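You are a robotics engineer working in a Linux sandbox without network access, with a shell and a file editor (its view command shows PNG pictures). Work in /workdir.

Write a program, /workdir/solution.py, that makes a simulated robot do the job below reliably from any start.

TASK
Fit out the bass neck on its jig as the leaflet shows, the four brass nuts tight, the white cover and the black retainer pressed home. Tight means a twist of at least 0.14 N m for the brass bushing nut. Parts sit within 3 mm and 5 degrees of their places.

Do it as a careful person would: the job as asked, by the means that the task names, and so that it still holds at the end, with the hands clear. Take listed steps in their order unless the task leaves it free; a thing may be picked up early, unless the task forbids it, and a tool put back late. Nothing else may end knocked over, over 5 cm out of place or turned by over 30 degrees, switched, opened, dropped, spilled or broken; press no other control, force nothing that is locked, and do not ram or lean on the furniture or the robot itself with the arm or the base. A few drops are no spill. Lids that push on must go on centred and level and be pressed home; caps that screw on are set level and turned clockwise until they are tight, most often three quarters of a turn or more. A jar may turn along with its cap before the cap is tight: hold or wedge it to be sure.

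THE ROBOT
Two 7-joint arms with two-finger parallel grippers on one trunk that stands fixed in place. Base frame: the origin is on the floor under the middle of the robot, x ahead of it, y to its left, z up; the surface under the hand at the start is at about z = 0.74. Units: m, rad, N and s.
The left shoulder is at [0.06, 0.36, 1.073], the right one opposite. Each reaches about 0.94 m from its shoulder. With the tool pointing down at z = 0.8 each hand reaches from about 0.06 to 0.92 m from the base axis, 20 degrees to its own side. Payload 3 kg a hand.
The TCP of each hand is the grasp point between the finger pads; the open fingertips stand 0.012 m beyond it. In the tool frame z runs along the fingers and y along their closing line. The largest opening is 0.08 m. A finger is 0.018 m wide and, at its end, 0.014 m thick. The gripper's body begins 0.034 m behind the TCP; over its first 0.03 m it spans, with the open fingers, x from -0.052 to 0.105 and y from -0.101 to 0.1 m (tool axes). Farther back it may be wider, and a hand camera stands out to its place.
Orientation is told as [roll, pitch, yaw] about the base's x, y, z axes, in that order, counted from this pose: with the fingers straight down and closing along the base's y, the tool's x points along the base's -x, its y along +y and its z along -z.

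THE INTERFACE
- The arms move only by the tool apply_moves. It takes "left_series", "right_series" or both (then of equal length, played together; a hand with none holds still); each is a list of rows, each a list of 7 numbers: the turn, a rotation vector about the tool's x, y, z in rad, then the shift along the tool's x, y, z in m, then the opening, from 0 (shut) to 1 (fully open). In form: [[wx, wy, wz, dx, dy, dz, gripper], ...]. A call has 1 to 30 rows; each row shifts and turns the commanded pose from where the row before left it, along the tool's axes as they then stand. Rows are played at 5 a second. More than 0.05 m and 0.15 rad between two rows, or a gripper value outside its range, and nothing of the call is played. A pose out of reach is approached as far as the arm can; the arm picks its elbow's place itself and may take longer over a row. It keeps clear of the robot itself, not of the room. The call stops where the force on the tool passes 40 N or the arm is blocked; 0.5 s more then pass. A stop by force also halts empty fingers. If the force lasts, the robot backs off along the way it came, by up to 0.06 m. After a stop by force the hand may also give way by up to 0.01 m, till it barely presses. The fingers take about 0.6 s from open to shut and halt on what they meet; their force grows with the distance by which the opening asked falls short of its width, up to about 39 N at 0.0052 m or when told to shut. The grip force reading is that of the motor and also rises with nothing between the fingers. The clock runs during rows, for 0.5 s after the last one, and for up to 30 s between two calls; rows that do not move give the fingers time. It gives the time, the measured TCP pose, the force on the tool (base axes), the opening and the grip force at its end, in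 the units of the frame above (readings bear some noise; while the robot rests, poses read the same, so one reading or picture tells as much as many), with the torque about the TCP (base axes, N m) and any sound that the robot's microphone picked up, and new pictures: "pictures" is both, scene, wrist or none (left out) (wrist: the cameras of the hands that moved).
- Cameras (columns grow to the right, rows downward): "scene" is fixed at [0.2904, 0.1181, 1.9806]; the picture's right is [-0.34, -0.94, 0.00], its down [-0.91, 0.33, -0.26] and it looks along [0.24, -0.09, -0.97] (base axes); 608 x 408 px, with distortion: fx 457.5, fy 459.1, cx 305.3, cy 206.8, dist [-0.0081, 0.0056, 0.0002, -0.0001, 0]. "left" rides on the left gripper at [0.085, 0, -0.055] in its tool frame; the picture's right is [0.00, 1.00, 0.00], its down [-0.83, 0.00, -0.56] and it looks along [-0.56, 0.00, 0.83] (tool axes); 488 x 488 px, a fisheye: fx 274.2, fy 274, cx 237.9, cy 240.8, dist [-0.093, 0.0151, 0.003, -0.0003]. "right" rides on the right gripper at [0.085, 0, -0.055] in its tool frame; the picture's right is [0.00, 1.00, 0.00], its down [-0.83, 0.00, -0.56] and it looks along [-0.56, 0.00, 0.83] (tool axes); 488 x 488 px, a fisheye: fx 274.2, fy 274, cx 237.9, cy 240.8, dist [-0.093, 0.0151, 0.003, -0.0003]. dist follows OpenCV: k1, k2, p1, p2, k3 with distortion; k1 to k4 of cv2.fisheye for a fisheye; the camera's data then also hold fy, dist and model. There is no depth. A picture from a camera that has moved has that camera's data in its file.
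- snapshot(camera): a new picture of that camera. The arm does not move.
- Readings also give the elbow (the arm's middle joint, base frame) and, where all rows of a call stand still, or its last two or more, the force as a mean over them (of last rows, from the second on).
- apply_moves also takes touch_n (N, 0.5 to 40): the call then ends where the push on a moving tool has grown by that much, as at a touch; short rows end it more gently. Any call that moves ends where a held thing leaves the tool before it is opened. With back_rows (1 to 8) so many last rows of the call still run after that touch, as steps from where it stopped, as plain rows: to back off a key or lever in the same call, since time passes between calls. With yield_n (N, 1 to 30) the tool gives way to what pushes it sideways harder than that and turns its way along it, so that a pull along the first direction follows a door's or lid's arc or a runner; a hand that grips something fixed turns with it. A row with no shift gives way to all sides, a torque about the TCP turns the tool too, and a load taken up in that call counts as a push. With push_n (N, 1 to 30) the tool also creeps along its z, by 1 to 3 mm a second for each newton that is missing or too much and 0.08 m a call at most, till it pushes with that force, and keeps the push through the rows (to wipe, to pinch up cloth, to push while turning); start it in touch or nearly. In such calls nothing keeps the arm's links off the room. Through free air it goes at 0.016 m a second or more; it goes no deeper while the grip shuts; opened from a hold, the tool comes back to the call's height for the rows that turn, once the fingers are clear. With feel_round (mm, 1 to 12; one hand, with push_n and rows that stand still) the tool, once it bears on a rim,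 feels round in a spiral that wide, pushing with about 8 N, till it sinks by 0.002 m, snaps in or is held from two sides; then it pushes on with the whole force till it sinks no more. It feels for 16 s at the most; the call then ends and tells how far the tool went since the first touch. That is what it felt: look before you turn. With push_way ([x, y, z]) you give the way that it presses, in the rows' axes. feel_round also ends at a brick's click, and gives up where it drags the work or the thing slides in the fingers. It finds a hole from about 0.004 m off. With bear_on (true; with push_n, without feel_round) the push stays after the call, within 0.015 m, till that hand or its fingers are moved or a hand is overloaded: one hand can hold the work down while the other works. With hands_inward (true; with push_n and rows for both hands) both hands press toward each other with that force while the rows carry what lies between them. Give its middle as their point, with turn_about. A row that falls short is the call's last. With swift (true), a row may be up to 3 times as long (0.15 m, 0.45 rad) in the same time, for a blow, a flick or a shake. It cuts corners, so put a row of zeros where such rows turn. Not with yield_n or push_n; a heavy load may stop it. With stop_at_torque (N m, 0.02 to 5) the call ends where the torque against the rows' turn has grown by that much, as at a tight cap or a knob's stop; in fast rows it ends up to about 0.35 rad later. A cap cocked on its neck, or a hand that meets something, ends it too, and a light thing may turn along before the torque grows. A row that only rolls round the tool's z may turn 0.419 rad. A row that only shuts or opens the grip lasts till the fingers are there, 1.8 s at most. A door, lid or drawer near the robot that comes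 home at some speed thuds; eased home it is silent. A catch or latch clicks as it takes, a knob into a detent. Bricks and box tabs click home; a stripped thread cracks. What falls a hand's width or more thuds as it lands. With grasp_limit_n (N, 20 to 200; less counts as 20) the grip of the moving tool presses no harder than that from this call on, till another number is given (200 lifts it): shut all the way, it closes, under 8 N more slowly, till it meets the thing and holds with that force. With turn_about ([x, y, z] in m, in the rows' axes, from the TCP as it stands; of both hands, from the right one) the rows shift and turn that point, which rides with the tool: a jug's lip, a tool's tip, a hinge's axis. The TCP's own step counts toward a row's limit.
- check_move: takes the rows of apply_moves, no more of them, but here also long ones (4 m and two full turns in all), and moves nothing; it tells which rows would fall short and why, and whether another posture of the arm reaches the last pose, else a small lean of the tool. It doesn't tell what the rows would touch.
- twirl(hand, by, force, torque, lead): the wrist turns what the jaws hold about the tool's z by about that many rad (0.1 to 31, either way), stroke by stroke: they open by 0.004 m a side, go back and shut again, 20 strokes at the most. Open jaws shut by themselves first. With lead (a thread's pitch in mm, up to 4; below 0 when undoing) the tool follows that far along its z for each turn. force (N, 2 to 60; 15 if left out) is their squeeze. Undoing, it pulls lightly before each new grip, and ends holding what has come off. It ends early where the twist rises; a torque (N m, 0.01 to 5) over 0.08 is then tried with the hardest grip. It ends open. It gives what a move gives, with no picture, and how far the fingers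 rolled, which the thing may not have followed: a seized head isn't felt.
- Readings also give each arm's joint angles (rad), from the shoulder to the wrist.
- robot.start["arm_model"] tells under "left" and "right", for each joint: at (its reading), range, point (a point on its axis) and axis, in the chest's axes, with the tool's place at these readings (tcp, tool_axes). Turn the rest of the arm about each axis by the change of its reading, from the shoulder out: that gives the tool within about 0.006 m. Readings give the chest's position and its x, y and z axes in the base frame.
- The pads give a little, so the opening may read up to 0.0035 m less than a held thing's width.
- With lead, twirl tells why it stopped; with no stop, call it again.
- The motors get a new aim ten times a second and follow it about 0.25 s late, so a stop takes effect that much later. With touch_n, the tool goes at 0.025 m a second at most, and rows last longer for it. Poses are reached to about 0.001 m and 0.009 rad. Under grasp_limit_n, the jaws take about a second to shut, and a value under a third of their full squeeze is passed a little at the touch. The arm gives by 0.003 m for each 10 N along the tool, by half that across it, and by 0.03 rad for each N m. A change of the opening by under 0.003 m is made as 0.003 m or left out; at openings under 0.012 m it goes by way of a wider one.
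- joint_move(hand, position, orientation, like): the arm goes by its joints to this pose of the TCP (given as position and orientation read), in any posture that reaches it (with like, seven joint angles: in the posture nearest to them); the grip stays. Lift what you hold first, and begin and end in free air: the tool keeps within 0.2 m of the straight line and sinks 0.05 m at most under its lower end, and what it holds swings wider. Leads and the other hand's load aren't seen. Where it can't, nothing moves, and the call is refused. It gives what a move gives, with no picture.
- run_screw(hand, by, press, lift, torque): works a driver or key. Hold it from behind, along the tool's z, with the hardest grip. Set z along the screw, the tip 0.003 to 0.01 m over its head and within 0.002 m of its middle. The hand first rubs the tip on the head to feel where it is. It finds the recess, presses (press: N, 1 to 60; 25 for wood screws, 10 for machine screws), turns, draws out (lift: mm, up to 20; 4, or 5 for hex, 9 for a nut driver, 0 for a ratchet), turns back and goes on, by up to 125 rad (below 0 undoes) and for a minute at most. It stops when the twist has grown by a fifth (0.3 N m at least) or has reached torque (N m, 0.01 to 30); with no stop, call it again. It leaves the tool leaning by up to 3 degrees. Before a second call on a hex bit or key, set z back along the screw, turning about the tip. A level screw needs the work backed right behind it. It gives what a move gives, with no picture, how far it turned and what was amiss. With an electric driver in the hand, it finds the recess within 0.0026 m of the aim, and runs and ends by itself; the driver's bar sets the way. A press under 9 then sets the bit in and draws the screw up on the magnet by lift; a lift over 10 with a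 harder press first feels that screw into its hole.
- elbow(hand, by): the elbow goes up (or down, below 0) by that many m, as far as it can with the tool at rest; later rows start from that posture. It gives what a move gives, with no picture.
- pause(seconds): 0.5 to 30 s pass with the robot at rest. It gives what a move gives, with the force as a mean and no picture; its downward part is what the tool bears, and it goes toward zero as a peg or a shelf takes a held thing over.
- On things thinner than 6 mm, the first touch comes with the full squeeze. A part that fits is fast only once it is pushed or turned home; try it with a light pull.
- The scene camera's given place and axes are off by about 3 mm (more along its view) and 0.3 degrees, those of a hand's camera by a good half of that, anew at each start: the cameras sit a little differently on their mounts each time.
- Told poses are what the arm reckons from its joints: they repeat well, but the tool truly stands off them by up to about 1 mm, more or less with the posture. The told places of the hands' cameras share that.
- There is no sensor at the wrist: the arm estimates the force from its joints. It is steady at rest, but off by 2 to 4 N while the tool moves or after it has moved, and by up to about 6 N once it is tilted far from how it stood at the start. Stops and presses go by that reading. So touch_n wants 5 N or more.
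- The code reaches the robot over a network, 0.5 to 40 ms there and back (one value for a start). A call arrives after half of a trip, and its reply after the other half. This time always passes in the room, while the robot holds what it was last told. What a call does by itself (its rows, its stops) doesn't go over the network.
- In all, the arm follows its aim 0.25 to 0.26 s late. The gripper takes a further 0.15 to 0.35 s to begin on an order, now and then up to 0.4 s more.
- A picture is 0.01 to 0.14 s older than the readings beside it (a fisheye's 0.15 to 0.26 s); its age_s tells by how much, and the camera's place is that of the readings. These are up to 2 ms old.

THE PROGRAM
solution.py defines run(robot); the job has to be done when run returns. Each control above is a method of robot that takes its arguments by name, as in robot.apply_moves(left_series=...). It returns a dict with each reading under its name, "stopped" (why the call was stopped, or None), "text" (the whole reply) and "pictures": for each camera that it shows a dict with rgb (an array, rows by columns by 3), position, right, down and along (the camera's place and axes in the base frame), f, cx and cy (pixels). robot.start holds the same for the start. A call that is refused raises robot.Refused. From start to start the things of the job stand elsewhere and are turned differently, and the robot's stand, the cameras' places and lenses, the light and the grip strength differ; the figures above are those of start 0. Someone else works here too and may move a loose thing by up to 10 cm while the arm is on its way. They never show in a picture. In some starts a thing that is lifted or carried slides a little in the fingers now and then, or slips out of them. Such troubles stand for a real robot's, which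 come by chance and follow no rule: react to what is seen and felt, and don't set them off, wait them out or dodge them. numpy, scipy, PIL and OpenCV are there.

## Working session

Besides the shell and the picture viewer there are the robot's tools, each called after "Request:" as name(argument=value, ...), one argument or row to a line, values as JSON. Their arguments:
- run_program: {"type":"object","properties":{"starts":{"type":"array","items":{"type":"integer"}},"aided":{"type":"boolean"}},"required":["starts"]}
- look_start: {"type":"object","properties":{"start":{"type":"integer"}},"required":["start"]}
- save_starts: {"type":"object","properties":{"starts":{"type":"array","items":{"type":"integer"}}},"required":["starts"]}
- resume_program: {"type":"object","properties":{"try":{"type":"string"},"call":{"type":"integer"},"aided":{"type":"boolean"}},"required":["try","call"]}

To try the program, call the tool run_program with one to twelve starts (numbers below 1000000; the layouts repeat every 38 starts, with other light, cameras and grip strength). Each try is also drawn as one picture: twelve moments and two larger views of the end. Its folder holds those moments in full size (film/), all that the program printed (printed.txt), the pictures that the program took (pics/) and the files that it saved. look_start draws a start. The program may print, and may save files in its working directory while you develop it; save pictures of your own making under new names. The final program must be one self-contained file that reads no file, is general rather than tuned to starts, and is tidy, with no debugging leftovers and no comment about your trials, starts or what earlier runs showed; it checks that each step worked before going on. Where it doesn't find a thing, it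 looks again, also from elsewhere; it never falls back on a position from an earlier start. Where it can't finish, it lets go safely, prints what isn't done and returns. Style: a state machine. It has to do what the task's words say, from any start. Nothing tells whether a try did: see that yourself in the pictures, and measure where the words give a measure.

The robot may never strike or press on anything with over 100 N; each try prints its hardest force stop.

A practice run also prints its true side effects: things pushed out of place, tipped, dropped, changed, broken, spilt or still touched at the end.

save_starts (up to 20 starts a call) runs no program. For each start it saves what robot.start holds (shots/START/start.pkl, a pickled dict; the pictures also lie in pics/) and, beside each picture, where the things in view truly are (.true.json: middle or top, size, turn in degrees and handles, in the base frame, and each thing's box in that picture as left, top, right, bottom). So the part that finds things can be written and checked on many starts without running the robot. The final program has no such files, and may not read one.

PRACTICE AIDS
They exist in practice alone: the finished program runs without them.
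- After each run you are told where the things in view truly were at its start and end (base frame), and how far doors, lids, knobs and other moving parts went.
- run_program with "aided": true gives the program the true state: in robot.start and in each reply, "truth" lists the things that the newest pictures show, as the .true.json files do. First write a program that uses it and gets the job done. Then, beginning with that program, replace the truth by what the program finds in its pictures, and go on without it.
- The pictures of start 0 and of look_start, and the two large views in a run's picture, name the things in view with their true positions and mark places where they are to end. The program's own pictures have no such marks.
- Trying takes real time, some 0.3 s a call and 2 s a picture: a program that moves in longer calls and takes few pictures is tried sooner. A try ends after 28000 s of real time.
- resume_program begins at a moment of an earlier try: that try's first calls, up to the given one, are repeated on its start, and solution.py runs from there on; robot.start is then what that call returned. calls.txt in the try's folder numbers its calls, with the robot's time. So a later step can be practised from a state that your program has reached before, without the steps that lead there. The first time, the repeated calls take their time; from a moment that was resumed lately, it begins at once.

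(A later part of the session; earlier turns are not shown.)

```bash
cd /workdir && sed -n 1,360p src/i_skills.py
```

```text
# ---------------------------------------------------------------- looking about

# The heights (mm) above their final places at which parts may stand in their seats.
HEIGHTS = {WASHERS: (0, 2), NUTS: (0, 3, 6), RETAINERS: (0, 2), COVERS: (0.5, 2)}
# The share of its edges that has to show for a part to count as seated; less will do once it was felt to be fast.
PROOF = {HEADS: 0.46, WASHERS: 0.4, NUTS: 0.5, BONES: 0.6, RETAINERS: 0.5, COVERS: 0.55}


def calibration_views(hand, spot):
    views = ((0, 0.3, 0.17), (-1.57, 0.2, 0.15), (-2.6, 0, 0.17), (1.2, 0.2, 0.15), (0, -0.1, 0.15))
    return [camera_on(spot, distance, yaw * hand.sign, pitch) for yaw, pitch, distance in views]


def beside(place):
    """The pose, shifted a little to each of six sides."""
    return [shifted(place, np.r_[offset, 0] * MM) for offset in disc(9, sides=6)]


def survey_views(spot):
    views = ((-0.1, 0.05, 0), (-0.1, -0.15, 0), (-0.1, -0.35, 0), (0.12, -0.35, 1.6), (0.12, -0.17, 2.6), (0.1, 0.03, 2.6))
    return [camera_on(np.r_[spot[:2] + [x, y], TABLE], 0.26, yaw, 0.35) for x, y, yaw in views]


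class Scout:
    """Moves the hands about above the bench and keeps what is known of it up to date.

    doubt is the spot to look at if the step in hand fails.
    """

    def __init__(self, rig):
        self.rig, self.bench, self.doubt = rig, None, None

    def travel(self, hand, target, room=None, load=NO_LOAD):
        """Takes the hand and the points of its load over everything to the target. A cramped arm starts afresh."""
        room, speed = room or Room(self.bench.terrain()), 0.15 if len(load) else 0.24
        arrived = hand.follow(room.route(hand, target, load), speed)
        if not arrived and not self.rig.reading["stopped"] and (np.abs(load) < 0.1).all():
            if not hand.follow(room.route(hand, hand.parking, load), speed) and not self.rig.reading["stopped"]:
                hand.go(hand.drawn_in(shifted(hand.aim, UP * max(1 - hand.aim[2, 3], 0)), 0.1 * np.sign(hand.extent - 0.5)), speed)
            if hand.pose[2, 3] > 0.95:
                hand.unwind()
                arrived = hand.follow(room.route(hand, target, load), speed)
        if not arrived:
            raise Trouble(f"the {hand.side} hand did not get to where it should")

    def park(self, hand, room=None):
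        if not hand.is_parked:
            self.travel(hand, hand.parking, room)
        if hand.is_wound_up:
            hand.unwind()

    def use(self, hand):
        """Gets the other hand out of this one's way, and this one into its usual posture."""
        self.park(self.rig.other(hand))
        if hand.is_wound_up:
            self.park(hand)
        return hand

    def pictures_from(self, hand, tools, room):
        """Pictures from these poses, each moved toward the shoulder or away from it as far as reach and room demand."""
        pictures, hand.opening = [], 0.08
        for tool in tools:
            choices = np.array([hand.drawn_in(tool, by * MM) for by in sorted(range(-60, 300, 5), key=abs)])
            good = (hand.spare_reach(choices) > 20 * MM) & (room.in_free_air(choices, 0.08) > 0)
            if good.any():
                self.travel(hand, choices[good.argmax()], room)
                pictures.append(hand.look())
        return pictures

    def look_at(self, spot, distance, count):
        """Pictures of the spot from so many sides, by the hand that gets there best."""
        room = Room(self.bench.terrain())
        views = {hand: room.viewpoints(hand, spot, distance, count) for hand in self.rig.hands}
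        hand = min(views, key=lambda hand: views[hand][0] + count * hand.is_parked)
        return self.pictures_from(self.use(hand), views[hand][1], room)

    def overview(self, attempt):
        """A picture of each hand from high above, at each attempt from somewhere else."""
        self.rig.go({hand: pose([0.5, 0.125 + 0.275 * hand.sign + 0.03 * attempt, 1.1], pointing(0, 0.15 - 0.1 * attempt))
                     for hand in self.rig.hands})
        return [hand.look() for hand in self.rig.hands]

    def survey(self, attempt):
        """Finds the jig, sets both cameras right by its plate, and finds everything else."""
        overview = self.overview(attempt)
        rough = spot_plate(overview[:1])
        if rough is None:
            raise Trouble("the jig is not in sight")
        self.bench = bench = Bench(rough, find_leaflet(overview, rough))
        room, plates = Room(bench.terrain()), []
        for hand in (self.rig.left, self.rig.right):
            pictures = self.pictures_from(self.use(hand), calibration_views(hand, rough[:3, 3]), room)
            found = calibrate(pictures, rough)
            if found is None:
                raise Trouble("the jig's plate does not show clearly")
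            bench.jig, hand.mount = found
            plates.append(bench.jig[:3, 3])
        if np.linalg.norm(plates[1] - plates[0]) > 3.5 * MM:
            raise Trouble("the two cameras disagree about the jig's place")
        self.rig.left.offset += plates[1] - plates[0]
        overview[0].place = overview[0].told @ hand.mount
        wide = overview[:1] + self.pictures_from(hand, survey_views(bench.jig[:3, 3]), room)
        pictures += wide[1:]
        bench.leaflet, bench.corner = find_leaflet(wide, bench.jig), find_table_corner(wide, bench.jig)
        bench.board, neck = find_board(pictures, bench.jig), find_neck(overview[:1] + pictures)
        if bench.board is None or neck is None:
            raise Trouble("the neck or the parts board is not in sight")
        bench.neck = Part(NECKS, neck)
        self.find_missing(pictures, Plan(bench.corner + 8 * MM, bench.jig[:2, 3] + [0.33, 0.25], 1.5 * MM))

    def examine(self, part, pictures):
        """Books the loose part anew from close up, or strikes it off; the new pictures join the others."""
        close = self.look_at(part.middle, 0.15, 2 + (part.kind is BONES))
        self.bench.strike_off(part)
        terrain = self.bench.terrain()
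        views = close + best_pictures(pictures, part.middle, terrain, 1)
        seen = identify(part.kind, part.middle, views, terrain, True, part.place)
        pictures += close
        if seen.score > LIKELY:
            self.bench.enter(Part(part.kind, seen.place))

    def find_missing(self, pictures, plan, thorough=0):
        """Books the missing parts that the pictures show; doubtful or leaning ones get a closer look."""
        for _ in range(3):
            terrain = self.bench.terrain()
            for part in self.bench.passed_over:
                terrain.add(part.kind.shape, part.place)
            found = find_parts(self.bench.missing(), plan, pictures, terrain, self.bench.last_seen, thorough)
            parts = [Part(seen.kind, seen.place) for seen in found]
            self.bench.loose += parts
            expected = self.bench.missing()
            for seen, part in zip(found, parts):
                if seen.score < SURE or seen.kind is BONES or not is_level(seen.place):
                    self.examine(part, pictures)
            if self.bench.missing() == expected:
                break

    def seen_in(self, seat, pictures, guesses=()):
        """The part that the pictures show lying as it should in the seat, or None."""
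        kind, place, terrain = seat.kind, self.bench.place_of(seat), self.bench.terrain(seat.part)
        views = best_pictures(pictures, place[:3, 3], terrain, 3)
        guesses = [*guesses] + [shifted(place, UP * height * MM) @ likeness for height in HEIGHTS.get(kind, (0,))
                                for likeness in likenesses(kind)[:4 if kind is NUTS else 1]]
        loose = slack(1.2, 0.5 * len(views), 1.5, 4 * (kind.period > 10))
        fits = [fit(kind.shape, guess, views, loose, (4, 3, 2, 1.5), terrain) for guess in guesses]
        askew = [pose(place[:3, 3] + UP * 2.5 * MM, lean @ place[:3, :3]) for lean in LEANS[:8] if kind is HEADS]
        fits += [fit(kind.shape, guess, views, slack(2, 1.5, 6, 4), (5, 3, 2, 2, 1.5), terrain) for guess in askew]
        fits.sort(key=lambda one: -one.support)
        for seen in fits:
            part, least = Part(kind, seen.place), max(PROOF[kind] - 0.12 * seat.fastened, fits[0].support - 0.06)
            if seen.support > least and self.bench.sits_in(part, seat) and tones_fit(kind, seen.place, views):
                return part
        return None

    def confirm(self, seat, pictures, guesses=()):
        """Makes sure that a part lies in the seat, from these pictures or else from new ones."""
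        self.doubt = self.bench.place_of(seat)[:3, 3]
        seat.part = self.seen_in(seat, pictures, guesses) or self.seen_in(seat, self.look_at(self.doubt, 0.15, 2), guesses)
        if not seat.part:
            seat.fastened, self.bench.last_seen[seat.kind] = False, self.bench.place_of(seat)
            raise Trouble(f"the {seat.kind.name} does not lie in its seat as it should")

    def anchor(self, pictures):
        """Corrects the place of the neck on the jig, if it is there, from pictures taken from several sides."""
        neck = self.bench.neck
        if self.bench.is_done(NECKS):
            place = best_fit(HEAD, [neck.place], pictures, slack(2, 0.3, 0.2, 0.5), 0.4)
            neck.place = neck.place if place is None else place

    def review(self, kinds, along=0):
        """Looks the headstock's place over from three sides, so many mm along it, and the seats of these kinds."""
        pictures = self.look_at(apply(self.bench.jig, [along * MM, 0, HEAD_TOP - PLATE_TOP]), 0.16, 3)
        self.anchor(pictures)
        for seat in self.bench.seats:
            if seat.kind in kinds:
                self.confirm(seat, pictures, [seat.part.place])

    def follow_board(self, pictures):
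        """Finds the parts board anew if the pictures show it. If it has been shifted, the parts on it have gone along."""
        bench, middle = self.bench, self.bench.board[:3, 3]
        views = [picture for picture in nearest(pictures, middle, 3) if np.linalg.norm(picture.eye - middle) < 0.38]
        if len(views) > 1:
            place = best_fit(BOARD, [bench.board], views, slack(6, 0, 0, 3), 0.45)
            place = find_board(pictures + self.look_at(middle, 0.25, 3), bench.jig) if place is None else place
            if place is not None and np.abs(apply(place, BOARD.corners) - apply(bench.board, BOARD.corners)).max() > 2 * MM:
                bench.shift_board(place)

    def search_near(self, spot):
        """Takes stock round the spot: of the parts that should lie there, the seats that are due and the missing parts."""
        bench, middle = self.bench, np.r_[np.maximum(spot[:2], self.bench.corner + 60 * MM), TABLE + 20 * MM]
        pictures = self.look_at(middle, 0.22, 3)
        self.follow_board(pictures)
        for part in [part for part in bench.loose if np.abs(part.middle - middle)[:2].max() < 0.15]:
            terrain = bench.terrain(part)
            views = best_pictures(pictures, part.middle, terrain, 3)
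            if views:
                seen, *rivals = (refine(part.kind, guess, views, terrain, part.kind.rests_level(part.place))
                                 for guess in [part.place] + beside(part.place))
                if seen.score < max(LIKELY, *(rival.score - 0.06 for rival in rivals)) or gap(seen.place, part.place)[0] > 2.5 * MM:
                    bench.strike_off(part)
                elif np.linalg.norm((part.middle - spot)[:2]) < 5 * MM:
                    self.examine(part, pictures)
        due = next((seat.kind for seat in bench.seats if not seat.part), None)
        for seat in bench.open_seats(due):
            if due in bench.missing() and np.linalg.norm((bench.place_of(seat)[:3, 3] - middle)[:2]) < 0.1:
                seat.part = self.seen_in(seat, pictures)
        self.find_missing(pictures, bench.around(middle, 0.16), 5)

    def search_for(self, kind):
        """Looks where such a part was last seen and then over the whole table, patch by patch, till one turns up."""
        bench, lacking = self.bench, self.bench.missing()[kind]
        patches = [bench.jig[:3, 3] + [x, y, 0] for y in (-0.15, -0.38, 0.08, 0.3, 0.52) for x in (-0.13, 0.1)]
        if kind in bench.last_seen:
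            last = middle_of(kind, bench.last_seen[kind])
            patches = [last] + sorted(patches, key=lambda spot: np.linalg.norm(spot - last))
        for spot in patches:
            self.search_near(spot)
            if bench.missing().get(kind, 0) < lacking:
                return
        bench.failures, bench.passed_over = [], []
        raise Trouble(f"a {kind.name} is nowhere to be seen")

    def search_for_neck(self):
        neck = self.bench.neck
        place = find_neck(self.look_at(neck.place[:3, 3], 0.25, 2))
        place = find_neck(self.overview(0)) if place is None else place
        if place is None:
            raise Trouble("the neck is not in sight")
        neck.place = place
        place = best_fit(HEAD, [place], self.look_at(place[:3, 3], 0.16, 2), slack(4, 4, 2, 2), 0.35)
        neck.place = neck.place if place is None else place


# ---------------------------------------------------------------- handling parts

HOVER, LANDING, NUT_FLATS = 42 * MM, 11 * MM, 19 * MM


def backed_off(tool, by):
    return tool @ pose([0, 0, -by])


# How a part may have slipped in the fingers: across them, along them, or swinging. For each the shifts along the tool's
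# x and z (mm) and the turns about its y (degrees) to try, and how far a fit may then go in these three.
SLIPS = [([(x, 0, 0) for x in (-6, -4, -2, 2, 4, 6)], (1.5, 0.3, 1)),
         ([(0, z, 0) for z in (-3, 2, 4, 7, 10)], (0.5, 1.5, 1)),
         ([(0, 0, angle) for angle in (-30, -18, -7, 7, 18, 30)], (0.6, 0.6, 6))]


class Load:
    """A part in a hand.

    held is its pose in the tool's frame, width its width there, origin where it was picked up. felt tells that a touch
    has shown how far down it reaches.
    """

    def __init__(self, hand, part, held, width):
        self.hand, self.part, self.held, self.width = hand, part, held, width
        self.squeezed, self.origin, self.felt = min(hand.width, width), part.place, False

    @property
    def grip(self):
        return Grip(inverse(self.held), self.width, 0, True)

    def is_there(self):
        return self.hand.width > max(self.squeezed - 3.5 * MM, 0.5 * self.squeezed)

    def tool_for(self, place, above=0.0):
        return shifted(place, UP * above) @ inverse(self.held)

    def foot(self, held):
        """The lowest corner of the part, if it were held so, in the tool's frame."""
        corners = apply(held, self.part.kind.shape.corners)
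        return corners[(corners @ self.hand.pose[2, :3]).argmin()]

    def bears_on(self, height):
        """Takes in that the part was stopped by a face at that height, unless it is deeper; tells how far off it was thought."""
        above = apply(self.hand.pose, self.foot(self.held))[2] - height
        if above > -1.5 * MM:
            self.held, self.felt = shifted(self.held, -above * self.hand.pose[2, :3]), True
        return above

    def correct(self, picture):
        """Corrects the pose in the hand from a picture of that hand. The fewer edges show, the clearer a slip has to be."""
        kind, view, up = self.part.kind, [picture.from_tool()], self.hand.pose[2, :3]
        points = apply(self.held, kind.shape.points)
        pinched = (np.abs(points[:, 0]) < 9 * MM) & (np.abs(points[:, 2] - 2 * MM) < 10 * MM)
        pinch = points[pinched].sum(0) / max(pinched.sum(), 1)
        yaws, found = (0, -0.12, 0.12, -0.25, 0.25) if kind.period > 10 else (0,), []
        unmoved = ([(0, 0, 0)], (0.25, 0.8, 1) if kind is RETAINERS else (0.6, 0.3, 1))
        for steps, (across, along, swing) in [unmoved] + SLIPS:
            across, along = (1.5, 0.1) if self.felt else (across, along)
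            loose = np.r_[np.array([across, 0.3, along]) * MM, np.radians([0.7, swing, 2 * (kind.period > 10)])]
            for (x, z, angle), yaw in itertools.product(steps, yaws):
                pivot = pinch + np.array([x, 0, z]) * MM
                guess = pose(pivot, turn([0, math.radians(angle), 0])) @ pose(-pinch) @ self.held @ pose(yaw=yaw)
                if self.felt:
                    guess = shifted(guess, up * (up @ (self.foot(self.held) - self.foot(guess))))
                    pivot = self.foot(guess)
                found.append((fit(kind.shape, guess, view, loose, (3, 2, 1.5, 1.5), pivot=pivot), x == z == angle == 0))
        expected = max(found[0][0].count, 15)
        scores = [seen.support * min(seen.count / expected, 1) + still * (0.03 + 3 / expected) for seen, still in found]
        self.held, self.felt = found[np.argmax(scores)][0].place, False


class Handler(Scout):
    """Picks parts up, passes them on, drags them and sets them down. failed holds the tool's poses that did not serve."""

    def __init__(self, rig):
        super().__init__(rig)
        self.load, self.failed = None, []

    @contextlib.contextmanager
    def trying(self, tool):
        try:
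            yield
        except Trouble:
            self.failed.append(tool)
            raise

    def check_hold(self):
        if not self.load.is_there():
            raise Trouble(f"the {self.load.part.kind.name} has slipped out of the fingers")

    def carry(self, target):
        load = self.load
        try:
            self.travel(load.hand, target, Room(self.bench.terrain(load.part)), apply(load.held, load.part.kind.shape.points[::3]))
        finally:
            self.check_hold()

    def hover_over(self, hand, part, relative):
        """Brings the hand over a pose that is given in the part's frame."""
        self.doubt = part.middle
        with self.trying(part.place @ relative):
            self.travel(hand, shifted(backed_off(part.place @ relative, 15 * MM), UP * 30 * MM))

    def make_sure_of(self, part, picture):
        """Corrects the place of a part that should lie under the hand."""
        loose, terrain = slack(2, 0.1, 0, 4) if part.kind.rests_level(part.place) else slack(1, 0.5, 2, 3), self.bench.terrain(part)
        seen, *rivals = (fit(part.kind.shape, guess, [picture], loose, (6, 4, 3, 2, 1.5), terrain)
                         for guess in [part.place] + beside(part.place))
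        least = max([0.3] + [rival.support - 0.08 for rival in rivals if rival.count > 0.8 * seen.count and gap(rival.place, seen.place)[0] > MM])
        if seen.count > 15 and (seen.support < least or gap(seen.place, part.place)[0] > 4 * MM):
            raise Trouble(f"the {part.kind.name} is not where it was")
        part.place = seen.place

    def grasp(self, hand, part, grip):
        """Shuts the fingers on the part that lies between them, but not as far as the block on which a washer lies.

        Fingers that rub on the bench may be stopped on their way. A nut may turn its flats to them.
        """
        miss = (inverse(hand.pose) @ part.place @ grip.tool)[:3, 3] * [1, 0, 1]
        for _ in range(3):
            if hand.set_opening(grip.width - 7 * MM if part.kind is WASHERS else 0):
                break
        least = NUT_FLATS if part.kind is NUTS else grip.width
        if not least - 3.4 * MM < hand.width < grip.width + (1.5 if grip.fitting else 4) * MM:
```

```bash
cd /workdir && sed -n 360,700p src/i_skills.py
```

```text
        if not least - 3.4 * MM < hand.width < grip.width + (1.5 if grip.fitting else 4) * MM:
            hand.set_opening(opening_for(grip.width))
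            raise Trouble(f"the fingers did not shut on the {part.kind.name} as they should")
        return Load(hand, part, pose(miss) @ inverse(grip.tool), grip.width)

    def lift(self, hand, part, grip):
        """Lowers the open fingers round the part, takes hold of it and lifts it a little."""
        tool = part.place @ grip.tool
        grazing = Room(self.bench.terrain(part)).headroom(1, tool[None], skin(finger_boxes(grip.width), 1))[0] < 0.7 * MM
        with self.trying(tool):
            arrived = hand.go(backed_off(tool, 15 * MM), 0.1)
            if not arrived or hand.ease_to(shifted(tool, -UP * 1.2 * MM * grazing)) > (1.5 + grazing) * MM:
                raise Trouble(f"the fingers were stopped short of the {part.kind.name}")
            self.load = self.grasp(hand, part, grip)
            hand.go(shifted(hand.aim, UP * 15 * MM), 0.04)
            self.check_hold()

    def pick_up(self, part, pick):
        hand = self.use(pick.hand)
        hand.opening = opening_for(pick.grip.width)
        self.hover_over(hand, part, pick.grip.tool)
        self.make_sure_of(part, hand.look())
        self.lift(hand, part, pick.grip)

    def let_go(self):
        """Opens the fingers and takes them away."""
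        load, self.load = self.load, None
        hand = load.hand
        load.part.place = hand.pose @ load.held
        hand.set_opening(opening_for(load.width))
        hand.follow([backed_off(hand.aim, 15 * MM), shifted(backed_off(hand.aim, 15 * MM), UP * 30 * MM)], 0.1)

    def set_down(self, place):
        """Sets the load down on the bench and looks how it has come to lie."""
        load, hand, self.doubt = self.load, self.load.hand, place[:3, 3]
        self.carry(load.tool_for(place, HOVER))
        load.correct(hand.look())
        hand.go(load.tool_for(place, 8 * MM), 0.08)
        hand.ease_to(load.tool_for(place, -0.5 * MM), 6)
        self.let_go()
        self.examine(load.part, [hand.look()])

    def drag(self, drag):
        """Presses lightly on the part with the shut fingers, draws it along, and looks how it has come to lie."""
        hand, part, relative = self.use(drag.hand), drag.part, inverse(drag.part.place) @ drag.tool
        hand.opening = 0
        self.hover_over(hand, part, relative)
        self.make_sure_of(part, hand.look())
        hand.go(shifted(part.place @ relative, UP * 8 * MM), 0.1)
        hand.ease_to(shifted(part.place @ relative, -UP * 2 * MM), 5)
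        start, before = hand.pose, part.middle
        rows = hand.rows(start, shifted(start, drag.shift), math.ceil(np.linalg.norm(drag.shift) / (6 * MM)))
        hand.push_down(6, [hand.row()] * 3 + rows)
        part.place = shifted(part.place, (hand.pose - start)[:3, 3] * [1, 1, 0])
        hand.go(shifted(hand.aim, UP * HOVER), 0.1)
        self.examine(part, [hand.look()])
        if any(np.linalg.norm(one.middle - before) < 8 * MM for one in self.bench.lying(part.kind)):
            self.failed.append(start)

    def pass_on(self, taker, grip):
        """Passes the load to the other hand, which takes it in that grip."""
        load, giver, part = self.load, self.load.hand, self.load.part
        ahead = pose([max(self.bench.corner[0] - 0.32, 0), 0, 0])
        waiting = {hand: ahead @ pose([0.44, 0.25 * hand.sign, 1], pointing()) for hand in (giver, taker)}
        given, taken = ahead @ MEETING[giver.side] @ load.held, ahead @ MEETING[taker.side] @ inverse(grip.tool)
        place = nudged(given, step_between(given, taken) / 2)
        spare = Room(self.bench.terrain(part)).in_free_air([load.tool_for(place), backed_off(place @ grip.tool, 0.12)], 0.05)
        place = shifted(place, UP * max(20 * MM - spare.min(), 0))
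        taker.opening = opening_for(grip.width)
        self.carry(waiting[giver])
        self.travel(taker, waiting[taker])
        try:
            if not giver.go(load.tool_for(place), 0.15):
                raise Trouble(f"the {giver.side} hand did not get to the meeting place")
            load.correct(giver.look())
            place = giver.pose @ load.held
            if not taker.follow([backed_off(place @ grip.tool, by) for by in (0.12, 0.04)]):
                raise Trouble(f"the {taker.side} hand did not get to the meeting place")
            self.check_hold()
            part.place = fit(part.kind.shape, place, [taker.look()], slack(1.2, 1.2, 1.5, 1.5), (6, 4, 3, 2, 1.5)).place
            taker.go(backed_off(part.place @ grip.tool, 12 * MM), 0.08)
            if taker.ease_to(part.place @ grip.tool) > 1.5 * MM:
                raise Trouble(f"the fingers were stopped short of the {part.kind.name}")
            self.load = self.grasp(taker, part, grip)
            giver.set_opening(opening_for(load.width + 3 * MM))
        finally:
            holder = self.load.hand
            for hand in (self.rig.other(holder), holder):
                if hand.aim[2, 2] > -0.9:
                    hand.follow([backed_off(hand.aim, 0.08), waiting[hand]], 0.15)
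            self.park(self.rig.other(holder))
        self.check_hold()

    def rid_of_load(self):
        """Sets the load down wherever that can be done in the grip that the hand has."""
        load, hand, part = self.load, self.load.hand, self.load.part
        hand.go(shifted(hand.aim, UP * 25 * MM), 0.05)
        room = Room(self.bench.terrain(part))
        for lean, up in itertools.product((0, 0.3, 0.6, 0.9), part.kind.rests):
            places = [load.origin] if part.kind is NECKS else self.bench.resting_places(part, up, lean)
            puts = holds(hand, [load.grip], [shifted(place, UP * (3 + 10 * lean) * MM) for place in places], room)
            if puts:
                self.carry(load.tool_for(puts[0].place, HOVER))
                break
        hand.ease_to(shifted(hand.aim, -UP * 0.15), 6)
        self.let_go()
        if part.kind is not NECKS:
            self.examine(part, [hand.look()])


# ---------------------------------------------------------------- seating and fastening

THREAD, SIXTH = 1 * MM, math.pi / 3
# The tries at a seat: shifts along the tool's x and y (mm) and a turn about the vertical.
TRIES = [(0, 0, 0), (0, 0, 0), (0.7, 0, 0.025), (-0.7, 0, -0.025), (0, 0, 0), (0, 0.6, 0), (0, -0.6, 0), (1.4, 0, 0), (-1.4, 0, 0)]
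HAND_SPACE = Shape([(disc(300), 0, 150)], cell=10, spacing=500)


class Fitter(Handler):
    """Puts parts into their seats and fastens them."""

    def drift(self, seat, picture):
        """How far from its booked place the picture shows the plate or headstock with this seat."""
        shape, place = (PLATE, self.bench.jig) if seat.kind is HEADS else (HEAD, self.bench.neck.place)
        terrain = self.bench.terrain(self.load.part)
        seen = fit(shape, place, [picture], slack(1, 0.3, 0.01, 0.1), (4, 3, 2, 1.5), terrain)
        return (seen.place - place)[:3, 3] * (seen.support > 0.45 and seen.count > 100)

    def hover_at_seat(self, seat, goal):
        """Brings the load over its goal and looks at both; gives the goal, or another if that now serves better, and its drift."""
        load, hand = self.load, self.load.hand
        self.carry(load.tool_for(goal, HOVER))
        picture = hand.look()
        load.correct(picture)
        room = Room(self.bench.terrain(load.part))
        if np.isinf(room.crowding(load.tool_for(goal, 3 * MM)[None], load.width)[0]):
            puts = holds(hand, [load.grip], [shifted(one, UP * 3 * MM) for one in self.bench.goals(seat)], room)
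            if not puts:
                raise Trouble(f"the {seat.kind.name} lies badly in the fingers")
            goal = shifted(puts[0].place, -UP * 3 * MM)
            self.carry(load.tool_for(goal, HOVER))
        return goal, self.drift(seat, picture)

    def insert(self, seat, goal, attempt):
        """One try at taking the load down to its goal in the seat; tells whether it went in."""
        load, hand, how = self.load, self.load.hand, SEATING[seat.kind]
        x, y, yaw = TRIES[attempt]
        goal = nudged(goal, np.r_[hand.pose[:2, :2] @ [x, y] * MM, 0, UP * yaw])
        face, enough = goal[2, 3] - how.release * MM - seat.local[2, 3], (1.8 if how.pegs else 2.5) * MM

        def still_to_go():
            return middle_of(seat.kind, hand.pose @ load.held)[2] - middle_of(seat.kind, goal)[2]

        if not hand.land(load.tool_for(goal, LANDING - how.release * MM), 0.3 * MM):
            return False
        hand.ease_to(shifted(hand.aim, -UP * (still_to_go() + 1.2 * MM)), speed=0.006 if how.pegs else 0.025)
        if how.pegs and still_to_go() > enough and load.bears_on(face) > 1.5 * MM:
            return False
        if how.feel and still_to_go() > enough - 0.5 * MM:
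            hand.push_down(how.force, [hand.row()] * 3, feel_round=how.feel + attempt // 2)
            load.felt = False
        self.check_hold()
        return -3 * MM < still_to_go() < enough

    def seat_load(self, seat, goal):
        """Takes the load to its goal in the seat and leaves it there."""
        load, hand, self.doubt = self.load, self.load.hand, goal[:3, 3]
        for attempt in range(5 if SEATING[seat.kind].feel else len(TRIES)):
            goal, drift = self.hover_at_seat(seat, goal)
            if self.insert(seat, shifted(goal, drift), attempt):
                break
            hand.go(shifted(hand.aim, UP * 20 * MM), 0.05)
        else:
            raise Trouble(f"the {seat.kind.name} does not go into its seat")
        self.let_go()
        self.bench.strike_off(load.part)
        self.confirm(seat, [hand.look()], [load.part.place])

    def watch_neck(self, spotter):
        """Brings the spotter's camera to where it sees the headstock, clear of the other hand; gives the room for it."""
        terrain = self.bench.terrain()
        terrain.add(HAND_SPACE, pose(self.rig.other(spotter).pose[:3, 3]))
        room, spotter.opening = Room(terrain), 0.08
        self.travel(spotter, room.viewpoints(spotter, self.bench.neck.place[:3, 3], 0.16, 1)[1][0], room)
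        return room

    def sight_neck(self, spotter, guesses):
        """Corrects the neck's place from a new picture."""
        place = best_fit(HEAD, guesses, [spotter.look()], slack(3, 3, 1, 0.7), 0.4)
        if place is None:
            raise Trouble("the neck is not where it should be")
        self.bench.neck.place = place
        if self.load:
            self.load.held = inverse(self.load.hand.pose) @ place

    def seat_neck(self, seat, pick):
        """One hand lays the neck over the posts while the other's camera guides it."""
        bench, neck, hand, spotter = self.bench, self.bench.neck, pick.hand, self.rig.other(pick.hand)
        hand.opening = opening_for(pick.grip.width)
        self.hover_over(self.use(hand), neck, pick.grip.tool)
        room = self.watch_neck(spotter)
        self.sight_neck(spotter, [neck.place])
        self.park(spotter, room)
        self.lift(hand, neck, pick.grip)
        posts = [one.part.place[:3, 3] - bench.place_of(one)[:3, 3] for one in bench.seats if one.kind is HEADS]
        load, goal = self.load, shifted(bench.place_of(seat), np.mean(posts, 0) * [1, 1, 0])
        self.carry(load.tool_for(goal, 55 * MM))
        neck.place = hand.pose @ load.held
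        room = self.watch_neck(spotter)
        self.sight_neck(spotter, [shifted(neck.place, UP * height * MM) for height in (0, -10, 10)])
        for attempt in range(5):
            aside = np.r_[disc(1.6, sides=4)[attempt - 1] * MM * (attempt > 0), 0]
            for above in (46, 28, 26)[2 * (attempt > 0):]:
                hand.go(load.tool_for(shifted(goal, aside), above * MM), 0.05)
                self.sight_neck(spotter, [hand.pose @ load.held])
            hand.go(load.tool_for(shifted(goal, aside), 25 * MM), 0.05)
            hand.go(shifted(hand.aim, -UP * 13 * MM), 0.02)
            self.sight_neck(spotter, [shifted(hand.pose @ load.held, UP * height * MM) for height in (0, 10)])
            if neck.place[2, 3] < goal[2, 3] + 17 * MM:
                break
        else:
            raise Trouble("the neck does not slip over the posts")
        hand.go(shifted(hand.aim, -UP * (neck.place - goal)[2, 3]), 0.02)
        self.let_go()
        self.park(hand)
        views = [spotter.look()] + self.look_at(goal[:3, 3], 0.16, 2)
        place = best_fit(HEAD, [goal, neck.place], views, slack(2, 2, 1, 0.5), 0.4)
        if place is None or gap(place, goal)[0] > 3 * MM or gap(place, goal)[1] > 0.05:
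            raise Trouble("the neck does not lie flat on the machine heads")
        neck.place, seat.part = place, neck

    def upright_at(self, place, yaws, width):
        """The hand and the pose, fingers down and turned by one of the yaws, that serve best at that place."""
        grips = [Grip(pose(axes=pointing(yaw)), width, 0, True) for yaw in yaws]
        room = Room(self.bench.terrain())
        found = [hold._replace(cost=hold.cost + 0.5 * hand.is_parked) for hand in self.rig.hands for hold in holds(hand, grips, [place], room)]
        if not found:
            raise Trouble("neither hand gets there from straight above")
        best = min(found, key=lambda hold: hold.cost)
        return self.use(best.hand), place @ best.grip.tool

    def press_home(self, seat):
        """Presses on the seated part with the shut fingers, harder if it does not snap in, and makes sure that it is down."""
        self.doubt, home = seat.part.middle, self.bench.place_of(seat) @ pose([0, 0, seat.kind.shape.corners[:, 2].max() + 12 * MM])
        hand, tool = self.upright_at(shifted(home, UP * 6 * MM), (math.pi / 2, -math.pi / 2), 0)
        hand.opening = 0
        self.travel(hand, shifted(tool, UP * 10 * MM))
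        if hand.ease_to(shifted(tool, -UP * 7 * MM)) < 6 * MM:
            for force in (22, 28):
                hand.push_down(force, [hand.row()] * 8)
                if snapped := "snap" in self.rig.reading["text"]:
                    break
            seat.fastened = (hand.pose - home)[2, 3] < (2.5 if snapped else 1.5) * MM
        hand.go(shifted(hand.aim, UP * HOVER), 0.1)
        self.confirm(seat, [hand.look()])
        if not seat.fastened:
            self.bench.unseat(seat)
            raise Trouble(f"the {seat.kind.name} is not home")

    def tighten(self, seat):
        """Screws the nut down and makes sure of it. One that has not caught the thread is booked as loose again."""
        self.doubt = seat.part.middle
        hand, tight = self.run_down(seat.part, middle_of(NUTS, self.bench.place_of(seat)))
        pictures = [hand.look()] + self.look_at(self.doubt, 0.15, 2)
        self.anchor(pictures)
        self.confirm(seat, pictures)
        height = seat.part.middle[2] - middle_of(NUTS, self.bench.place_of(seat))[2]
        seat.fastened = tight and height < 2.5 * MM
        if not tight and height > 4.5 * MM:
            self.bench.unseat(seat)
        elif not seat.fastened:
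            raise Trouble("a nut is not down tight")

    def run_down(self, nut, final):
        """Turns the nut stroke by stroke till it forces the fingers apart; tells by which hand, and whether it did."""
        over = np.r_[(nut.middle + final)[:2] / 2, nut.middle[2] + 17.5 * MM]
        flats = math.atan2(nut.place[1, 0], nut.place[0, 0])
        hand, tool = self.upright_at(pose(over, yaw=flats), (np.arange(6) + 1.5) * SIXTH, NUT_FLATS)
        hand.opening = 27 * MM
        self.travel(hand, shifted(tool, UP * 25 * MM))
        if not hand.land(tool, 0.4 * MM) or hand.ease_to(shifted(tool, -UP * 8 * MM)) > 2 * MM:
            raise Trouble("the fingers were stopped short of the nut")
        low, high = self.rig.robot.start["arm_model"][hand.side]["range"][6] + np.array([0.05, -0.05])
        tight, turns = False, 0.0
        while not tight and turns < 9:
            height = max(nut.middle[2] - final[2] - THREAD * turns, 0)
            upright = pose(np.r_[over[:2], final[2] + 9.5 * MM + height], pointing(yaw_of(hand.pose[:3, :3] @ FINGERS_DOWN)))
            if gap(hand.pose, upright)[0] > 0.7 * MM:
                hand.go(upright, 0.02)
            hand.roll(-((hand.last_joint - low) // SIXTH) * SIXTH, 0.41)
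            hand.set_opening(0, grasp_limit_n=27)
            start, gripped = hand.last_joint, 16 * MM < hand.width < 23 * MM
            tight = gripped and self.stroke(hand, high, height)
            turns += max(hand.last_joint - start, SIXTH) / (2 * math.pi)
            hand.set_opening(27 * MM)
            if not gripped:
                break
        hand.go(shifted(hand.aim, UP * HOVER), 0.1, grasp_limit_n=200)
        hand.roll((low + high) / 2 - hand.last_joint, 0.41)
        return hand, tight

    @staticmethod
    def stroke(hand, end, height):
        """Turns the held nut till the last joint is near the end, following the thread down; tells whether the nut is tight.

        Where the twist rises, small steps show whether the nut's corners part the fingers, which takes some 0.25 N m.
        """
        narrowest, probes = hand.width, 0
        step, torque = (0.41, 0.22) if height > 2 * MM else (0.2, 0.17)
        for _ in range(40):
            angle = end - hand.last_joint
            if angle < 0.5 and not probes or angle < 0.1:
                break
            if probes:
                hand.roll(0.08, 0.04)
                probes -= 1
            elif not hand.roll(angle, step, THREAD * angle / (2 * math.pi) * (height > 0), stop_at_torque=torque):
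                probes = 7
            if narrowest < NUT_FLATS + 0.3 * MM and hand.width > narrowest + 0.6 * MM:
                return True
            narrowest = min(narrowest, hand.width)
        return False
```

```bash
cd /workdir && cat src/j_job.py && cat dev/trace.py dev/drop.py dev/nodrop.py dev/build.sh
```

```text
# ---------------------------------------------------------------- the job

State = enum.IntEnum("State", "SURVEY CLEAR MACHINE_HEADS NECK WASHERS NUTS BONE_NUT RETAINER COVER INSPECT RECOVER DONE STUCK")
KIND_OF = {State.MACHINE_HEADS: HEADS, State.NECK: NECKS, State.WASHERS: WASHERS, State.NUTS: NUTS,
           State.BONE_NUT: BONES, State.RETAINER: RETAINERS, State.COVER: COVERS}
MOST_ROUNDS, MOST_TROUBLES = 40, 10


class Job:
    """The leaflet's steps as a state machine. A round in a state does one thing and names the next state."""

    def __init__(self, robot):
        self.robot, self.fitter = robot, Fitter(Rig(robot))
        self.state = self.interrupted = State.SURVEY
        self.rounds, self.troubles = collections.Counter(), collections.Counter()
        self.sought, self.clearing_moves = set(), 0

    @property
    def bench(self):
        return self.fitter.bench

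    @property
    def planner(self):
        return Planner(self.fitter.rig.hands, self.bench, self.fitter.failed)

    def step(self):
        state = self.state
        handlers = {State.SURVEY: self.survey, State.CLEAR: self.clear, State.INSPECT: self.inspect, State.RECOVER: self.recover}
        if state is not State.RECOVER:
            self.interrupted = state
        self.rounds[self.interrupted] += 1
        try:
            self.state = handlers.get(state, self.fit_next)()
        except (Trouble, self.robot.Refused) as trouble:
            print(f"{state.name}: {trouble}")
            self.troubles[self.interrupted] += 1
            self.state = State.RECOVER
        if self.rounds[self.interrupted] > MOST_ROUNDS or self.troubles[self.interrupted] > MOST_TROUBLES:
            self.state = State.STUCK

    def survey(self):
        self.fitter.survey(self.troubles[State.SURVEY] % 3)
        return State.CLEAR

    def clear(self):
        """Looks once for each part that is missing, and moves away what the machine heads and the neck would hem in."""
        for lack in self.bench.missing().items():
            if lack not in self.sought:
                self.sought.add(lack)
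                self.fitter.search_for(lack[0])
                return State.CLEAR
        move = self.clearing_moves < 10 and self.planner.clearing_move()
        if not move:
            return State.MACHINE_HEADS
        self.clearing_moves += 1
        self.make(move)
        return State.CLEAR

    def fit_next(self):
        """Fastens a seated part of this state's kind, or brings the next one on, or goes on to the next state."""
        kind, fitter = KIND_OF[self.state], self.fitter
        slack_seats = [seat for seat in self.bench.seats if seat.kind is kind and seat.part and not seat.fastened]
        parts = [self.bench.neck] if kind is NECKS else self.bench.lying(kind)
        if self.bench.is_done(kind):
            if kind in (HEADS, WASHERS, NUTS):
                fitter.review([kind], -45 if kind is NUTS else 0)
            return State(self.state + 1)
        if kind in FASTENED and slack_seats:
            (fitter.tighten if kind is NUTS else fitter.press_home)(slack_seats[0])
        elif not parts:
            fitter.search_for(kind)
        else:
            seat = self.bench.open_seats(kind)[0]
            parts = [part for part in parts if gap(part.place, self.bench.place_of(seat))[0] < 30 * MM] or parts
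            fitter.doubt = parts[0].middle
            self.make(self.planner.next_move(parts, seat))
        return self.state

    def make(self, move):
        fitter = self.fitter
        if not move:
            raise Trouble("no grip serves for the part as it lies")
        if isinstance(move, Drag):
            fitter.drag(move)
        elif move.part.kind is NECKS:
            fitter.seat_neck(move.seat, move.pick)
        else:
            fitter.pick_up(move.part, move.pick)
            if move.put.hand is not move.pick.hand:
                fitter.pass_on(move.put.hand, move.put.grip)
            if move.seat:
                fitter.seat_load(move.seat, move.put.place)
            else:
                fitter.set_down(move.put.place)

    def inspect(self):
        self.fitter.review((NUTS, BONES, RETAINERS, COVERS), -45)
        return State.DONE

    def recover(self):
        """Frees the hands, looks anew at the place of the trouble, and goes back to the first step that is not done."""
        fitter = self.fitter
        self.free_hands()
        if self.interrupted is State.SURVEY:
            return State.SURVEY
        if self.interrupted is State.NECK:
            fitter.search_for_neck()
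        elif fitter.doubt is not None:
            fitter.search_near(fitter.doubt)
            self.bench.note_failure(fitter.doubt)
        if self.interrupted > State.NECK:
            fitter.review([], -45)
        return min([self.interrupted] + self.undone())

    def undone(self):
        return [state for state, kind in KIND_OF.items() if not (self.bench and self.bench.is_done(kind))]

    def free_hands(self):
        """Sets down what is held, or strikes off what has slipped out, and lifts the hands off the work."""
        fitter = self.fitter
        if fitter.load and not fitter.load.is_there():
            fitter.load.hand.set_opening(0)
            fitter.load.squeezed = fitter.load.hand.width
        if fitter.load and fitter.load.hand.width > 0.3 * MM:
            fitter.rid_of_load()
        elif fitter.load:
            load, fitter.load = fitter.load, None
            if load.part is not self.bench.neck:
                load.part.place = load.hand.pose @ load.held
                fitter.doubt = load.part.middle
                self.bench.strike_off(load.part)
        for hand in fitter.rig.hands:
            if hand.aim[2, 3] < 0.9:
                hand.go(shifted(hand.aim, UP * 40 * MM), 0.08)

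    def finish(self):
        """Takes the hands clear and tells what is not done."""
        fitter = self.fitter
        try:
            self.free_hands()
            for hand in fitter.rig.hands if self.bench else ():
                fitter.park(hand)
        except (Trouble, self.robot.Refused) as trouble:
            print(f"Clearing the hands: {trouble}")
        if self.state is State.DONE:
            print("The neck is fitted out.")
        else:
            steps = [state.name.lower().replace("_", " ") for state in self.undone()]
            print("Not done:", ", ".join(steps) or "the last inspection")


def run(robot):
    job = Job(robot)
    while job.state not in (State.DONE, State.STUCK):
        job.step()
    job.finish()


# ================= dev trace =================
_FITS=[]
_fit=fit
def fit(shape,guess,pictures,*a,**k):
    r=_fit(shape,guess,pictures,*a,**k); _FITS.append((shape,guess,r)); return r
def _now(): return f"[{_ROBOT.n} t={_ROBOT.t:.0f}]"
def _lean(T): return round(math.degrees(math.acos(np.clip(-T[2,2],-1,1))))
def _wrap(cls,name,after):
    f=getattr(cls,name)
    def g(self,*a,**k):
        _FITS.clear()
        try: r=f(self,*a,**k)
        except Trouble as e:
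            try: after(self,a,e)
            except Exception: pass
            raise
        try: after(self,a,r)
        except Exception: traceback.print_exc()
        return r
    setattr(cls,name,g)
def _f(i=-1,only=None):
    F=[x for x in _FITS if only is None or x[0] is only]
    if not F: return '-'
    s,g,r=F[i] if i is not None else max(F,key=lambda x:x[2].support); return f"{mmdeg(step_between(g,r.place))} s={r.support:.2f} n={r.count}"
def _tr(part):
    if not _ROBOT.truth: return ''
    t=min(_ROBOT.truth,key=lambda t:np.linalg.norm(np.array(t['centre'])-part.middle)+(t['name'][:2]!={'wa':'he','ne':'ba','re':'ro','co':'tr'}.get(part.kind.name[:2],part.kind.name[:2])))
    return f" TRUE {t['centre']} {t['yaw']} {t['tilt']}"
_wrap(Handler,'make_sure_of',lambda s,a,r:print(_now(),' sure',a[0].kind.name,_f(0)))
_wrap(Handler,'grasp',lambda s,a,r:print(_now(),' grasp w',a[0].width,'want',round(a[2].width,4),'miss',None if isinstance(r,Trouble) else ((r.held@a[2].tool)[:3,3]*1e3).round(2).tolist()))
def _inhand(s,a,r):
    i=[k for k,x in enumerate(_FITS) if x[2].place is s.held][0]; H=_FITS[0][1]; K=s.part.kind
    print(_now(),' inhand',((middle_of(K,s.held)-middle_of(K,H))*1e3).round(1).tolist(),np.degrees(step_between(H,s.held)[3:]).round(1).tolist(),f"s={_FITS[i][2].support:.2f}/{_FITS[0][2].support:.2f} n={_FITS[i][2].count}",'SLID' if i>=len(_FITS)//18 else '',s.hand.width)
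_wrap(Load,'correct',_inhand)
_wrap(Scout,'anchor',lambda s,a,r:_FITS and print(_now(),' anchor',_f()))
_wrap(Fitter,'drift',lambda s,a,r:a[0].kind in (RETAINERS,COVERS,HEADS,BONES) and print(_now(),' drift',(r*1e3).round(2).tolist(),f's={_FITS[-1][2].support:.2f} n={_FITS[-1][2].count}'))
_wrap(Load,'bears_on',lambda s,a,r:print(_now(),' bears_on',round(r*1e3,2)))
_wrap(Fitter,'insert',lambda s,a,r:print(_now(),' insert',r,'off',mmdeg(step_between(a[1],s.load.hand.pose@s.load.held))))
def _seen(s,a,r):
    K=a[0].kind; b=max(_FITS,key=lambda x:x[2].support)[2]; pl=r.place if r else b.place; T=inverse(s.bench.place_of(a[0]))@pl
    V=best_pictures(a[1],pl[:3,3],s.bench.terrain(a[0].part),3); t=tones_on(K,pl,V) if V else np.zeros((0,3))
    print(_now(),' seen_in',K.name,f'{len(V)}/{len(a[1])}',bool(r),f's={b.support:.2f} n={b.count}','tones',np.median(t,0).astype(float).round(2).tolist() if len(t) else None,'off',((middle_of(K,T)-K.shape.middle)*1e3).round(1).tolist(),_tr(r) if r else '')
_wrap(Scout,'seen_in',_seen)
_wrap(Hand,'unwind',lambda s,a,r:print(_now(),' UNWIND',s.side,s.read('joint angles')))
_wrap(Fitter,'sight_neck',lambda s,a,r:print(_now(),' neck',_f(None),'to goal',mmdeg(step_between(s.bench.place_of(s.bench.seats[4]),s.bench.neck.place))))
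_wrap(Fitter,'seat_neck',lambda s,a,r:print(_now(),' neck end',_f(None),'to goal',mmdeg(step_between(s.bench.place_of(s.bench.seats[4]),s.bench.neck.place))))
_wrap(Scout,'examine',lambda s,a,r:print(_now(),' examine',a[0].kind.name,fmt(a[0].place),'->',[fmt(p.place) for p in s.bench.loose[-1:] if p.kind is a[0].kind and np.linalg.norm(p.middle-a[0].middle)<.03]))
_wrap(Scout,'search_near',lambda s,a,r:print(_now(),' search_near',a[0].round(3),'missing',{k.name:n for k,n in s.bench.missing().items()}))
_find_parts=find_parts
def find_parts(*a):
    t=time.process_time(); r=_find_parts(*a); print(_now(),f' found in {time.process_time()-t:.0f}s',[(x.kind.name[:4],(middle_of(x.kind,x.place)*1e3).round().tolist(),round(x.score,2),round(math.degrees(tilt_of(x.place)))) for x in r]); return r
_push=Hand.push_down
def _push_down(self,force,rows,**k):
    a=self.pose; _push(self,force,rows,**k)
    print(_now(),' push',force,k,'went',((self.pose-a)[:3,3]*1e3).round(2).tolist(),'z',round(self.pose[2,3]*1e3,1),'F',self.read('force'),[l[:90] for l in self.rig.reading['text'].split('\n') if l.startswith(('heard','stopped'))])
Hand.push_down=_push_down
_stroke=Fitter.stroke
def _stroke2(hand,end,height):
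    w,j,n=hand.width,hand.read('joint angles')[6],_ROBOT.n; r=_stroke(hand,end,height)
    print(_now(),f"  stroke h={height*1e3:.1f} z={hand.pose[2,3]*1e3:.1f} w {w}->{hand.width} j {j}->{hand.read('joint angles')[6]} calls {_ROBOT.n-n} T={hand.read('torque')[2]} F={hand.read('force')}",r); return r
Fitter.stroke=staticmethod(_stroke2)
_make=Job.make
def _make2(self,m):
    if isinstance(m,Drag): print(_now(),f"DRAG {m.part.kind.name} {m.hand.side} {m.cost:.1f} lean {_lean(m.tool)} by {(m.shift*1e3).round()}")
    elif m: print(_now(),f"MOVE {m.part.kind.name} {(m.part.middle*1e3).round().tolist()} {'seat' if m.seat else 'spot'} {m.pick.hand.side}>{m.put.hand.side} cost {m.cost:.1f} lean {_lean(m.pick.place@m.pick.grip.tool)},{_lean(m.put.place@m.put.grip.tool)} w{m.pick.grip.width*1e3:.0f} p{m.pick.grip.penalty:.1f}")
    return _make(self,m)
Job.make=_make2
class _Tee:
    def __init__(s,o): s.o=o
    def write(s,t):
        with open('trace.txt','a') as f: f.write(t)
    def flush(s): pass
STOP_AT=None; CAP=4200
def run(robot):
    global _ROBOT
    out=sys.stdout; sys.stdout=_Tee(out); t0=time.time()
    _ROBOT=robot=Proxy(robot); job=None
    try:
        job=(find_state(robot) if robot.start.get('t',0)>1 else None) or Job(robot)
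        if robot.start.get('t',0)>1: job.fitter.rig.reading=robot.start
        last=job.state
        while job.state not in (State.DONE,State.STUCK) and job.state.name!=STOP_AT and time.time()-t0<CAP:
            job.step()
            if job.state is not last or job.state is State.NUTS:
                checkpoint(job,job.fitter.rig,job.state.name); print(_now(),'STATE',job.state.name,f'real {time.time()-t0:.0f}'); last=job.state
        if job.state in (State.DONE,State.STUCK): job.finish()
        else: checkpoint(job,job.fitter.rig,'CAP')
    except Exception: traceback.print_exc(file=sys.stdout); print('CRASH',traceback.format_exc()[-600:],file=out)
    finally: sys.stdout=out
    print(job and job.state.name, job and {k.name:v for k,v in job.troubles.items() if v}, _now(), f'real {time.time()-t0:.0f}')


# ================= dev: practice of the recovery, parts are let go on purpose on their way =================
import random
DROPS={'machine head':2,'washer':2,'brass nut':2,'bone nut':1,'retainer':1,'cover':1,'neck':0}
SKIP_TIGHTEN=True
_rng=random.Random(); _dropped=collections.Counter(); _fresh=[False]
_lift=Handler.lift
def _lift2(self,*a):
    _lift(self,*a); _fresh[0]=True
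Handler.lift=_lift2
_carry=Handler.carry
def _carry2(self,target):
    load=self.load; name=load.part.kind.name; fresh,_fresh[0]=_fresh[0],False
    if fresh and _dropped[name]<DROPS.get(name,0) and gap(load.hand.aim,target)[0]>.06:
        _dropped[name]+=1; hand=load.hand
        st=Room(self.bench.terrain(load.part)).route(hand,target,apply(load.held,load.part.kind.shape.points[::3]))
        rows=[]
        for a,b in itertools.pairwise([hand.aim]+st): rows+=hand.rows(a,b,hand.rows_needed(a,b,.15))
        k=_rng.randint(1,len(rows)); w=float(np.clip((load.width+8*MM)/.08,0,1))
        if k>1: self.rig.play({hand:rows[:k-1]})
        self.rig.play({hand:[r[:6]+[w] for r in (rows[k-1:k+2]+[hand.row()]*3)[:3]]})
        hand.set_opening(0); hand.aim=hand.pose
        print(_now(),'DROPPED',name,'row',k,'of',len(rows),'at',(middle_of(load.part.kind,hand.pose@load.held)*1e3).round().tolist())
        self.check_hold(); raise Trouble('still there after the drop')
    return _carry(self,target)
Handler.carry=_carry2
if SKIP_TIGHTEN:
    def _tighten(self,seat): seat.fastened=True
    Fitter.tighten=_tighten
_step=Job.step
def _step2(self):
    was=self.interrupted; _step(self)
    if self.state is State.STUCK and self.interrupted in KIND_OF and self.interrupted>State.NECK:
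        K=KIND_OF[self.interrupted]; print(_now(),'GIVEN UP',K.name)
        self.bench.seats=[s for s in self.bench.seats if s.kind is not K or s.part]
        for s in self.bench.seats: s.fastened=s.fastened or s.kind is K
        self.free_hands(); self.state=State(self.interrupted+1)
Job.step=_step2
MOST_TROUBLES=7
def _truths(name):
    key={'wa':'he','ne':'ba','re':'ro','co':'tr'}.get(name[:2],name[:2])
    return [(np.round(np.array(t['centre'])*1e3).astype(int).tolist(),t['yaw'],t['tilt']) for t in _ROBOT.truth or [] if t['name'][:2]==key]
_rec=Job.recover
def _rec2(self):
    try: return _rec(self)
    finally:
        if self.interrupted in KIND_OF: print(_now(),' TRUTH',_truths(KIND_OF[self.interrupted].name))
Job.recover=_rec2

DROPS={}
#!/bin/bash
# build.sh [dev files...] -> solution.py
cd /workdir; cat src/*.py > solution.py
if [ $# -gt 0 ]; then cat dev/harness.py >> solution.py; for f in "$@"; do cat dev/$f >> solution.py; done; fi
python3 -m py_compile solution.py && wc -l solution.py
```

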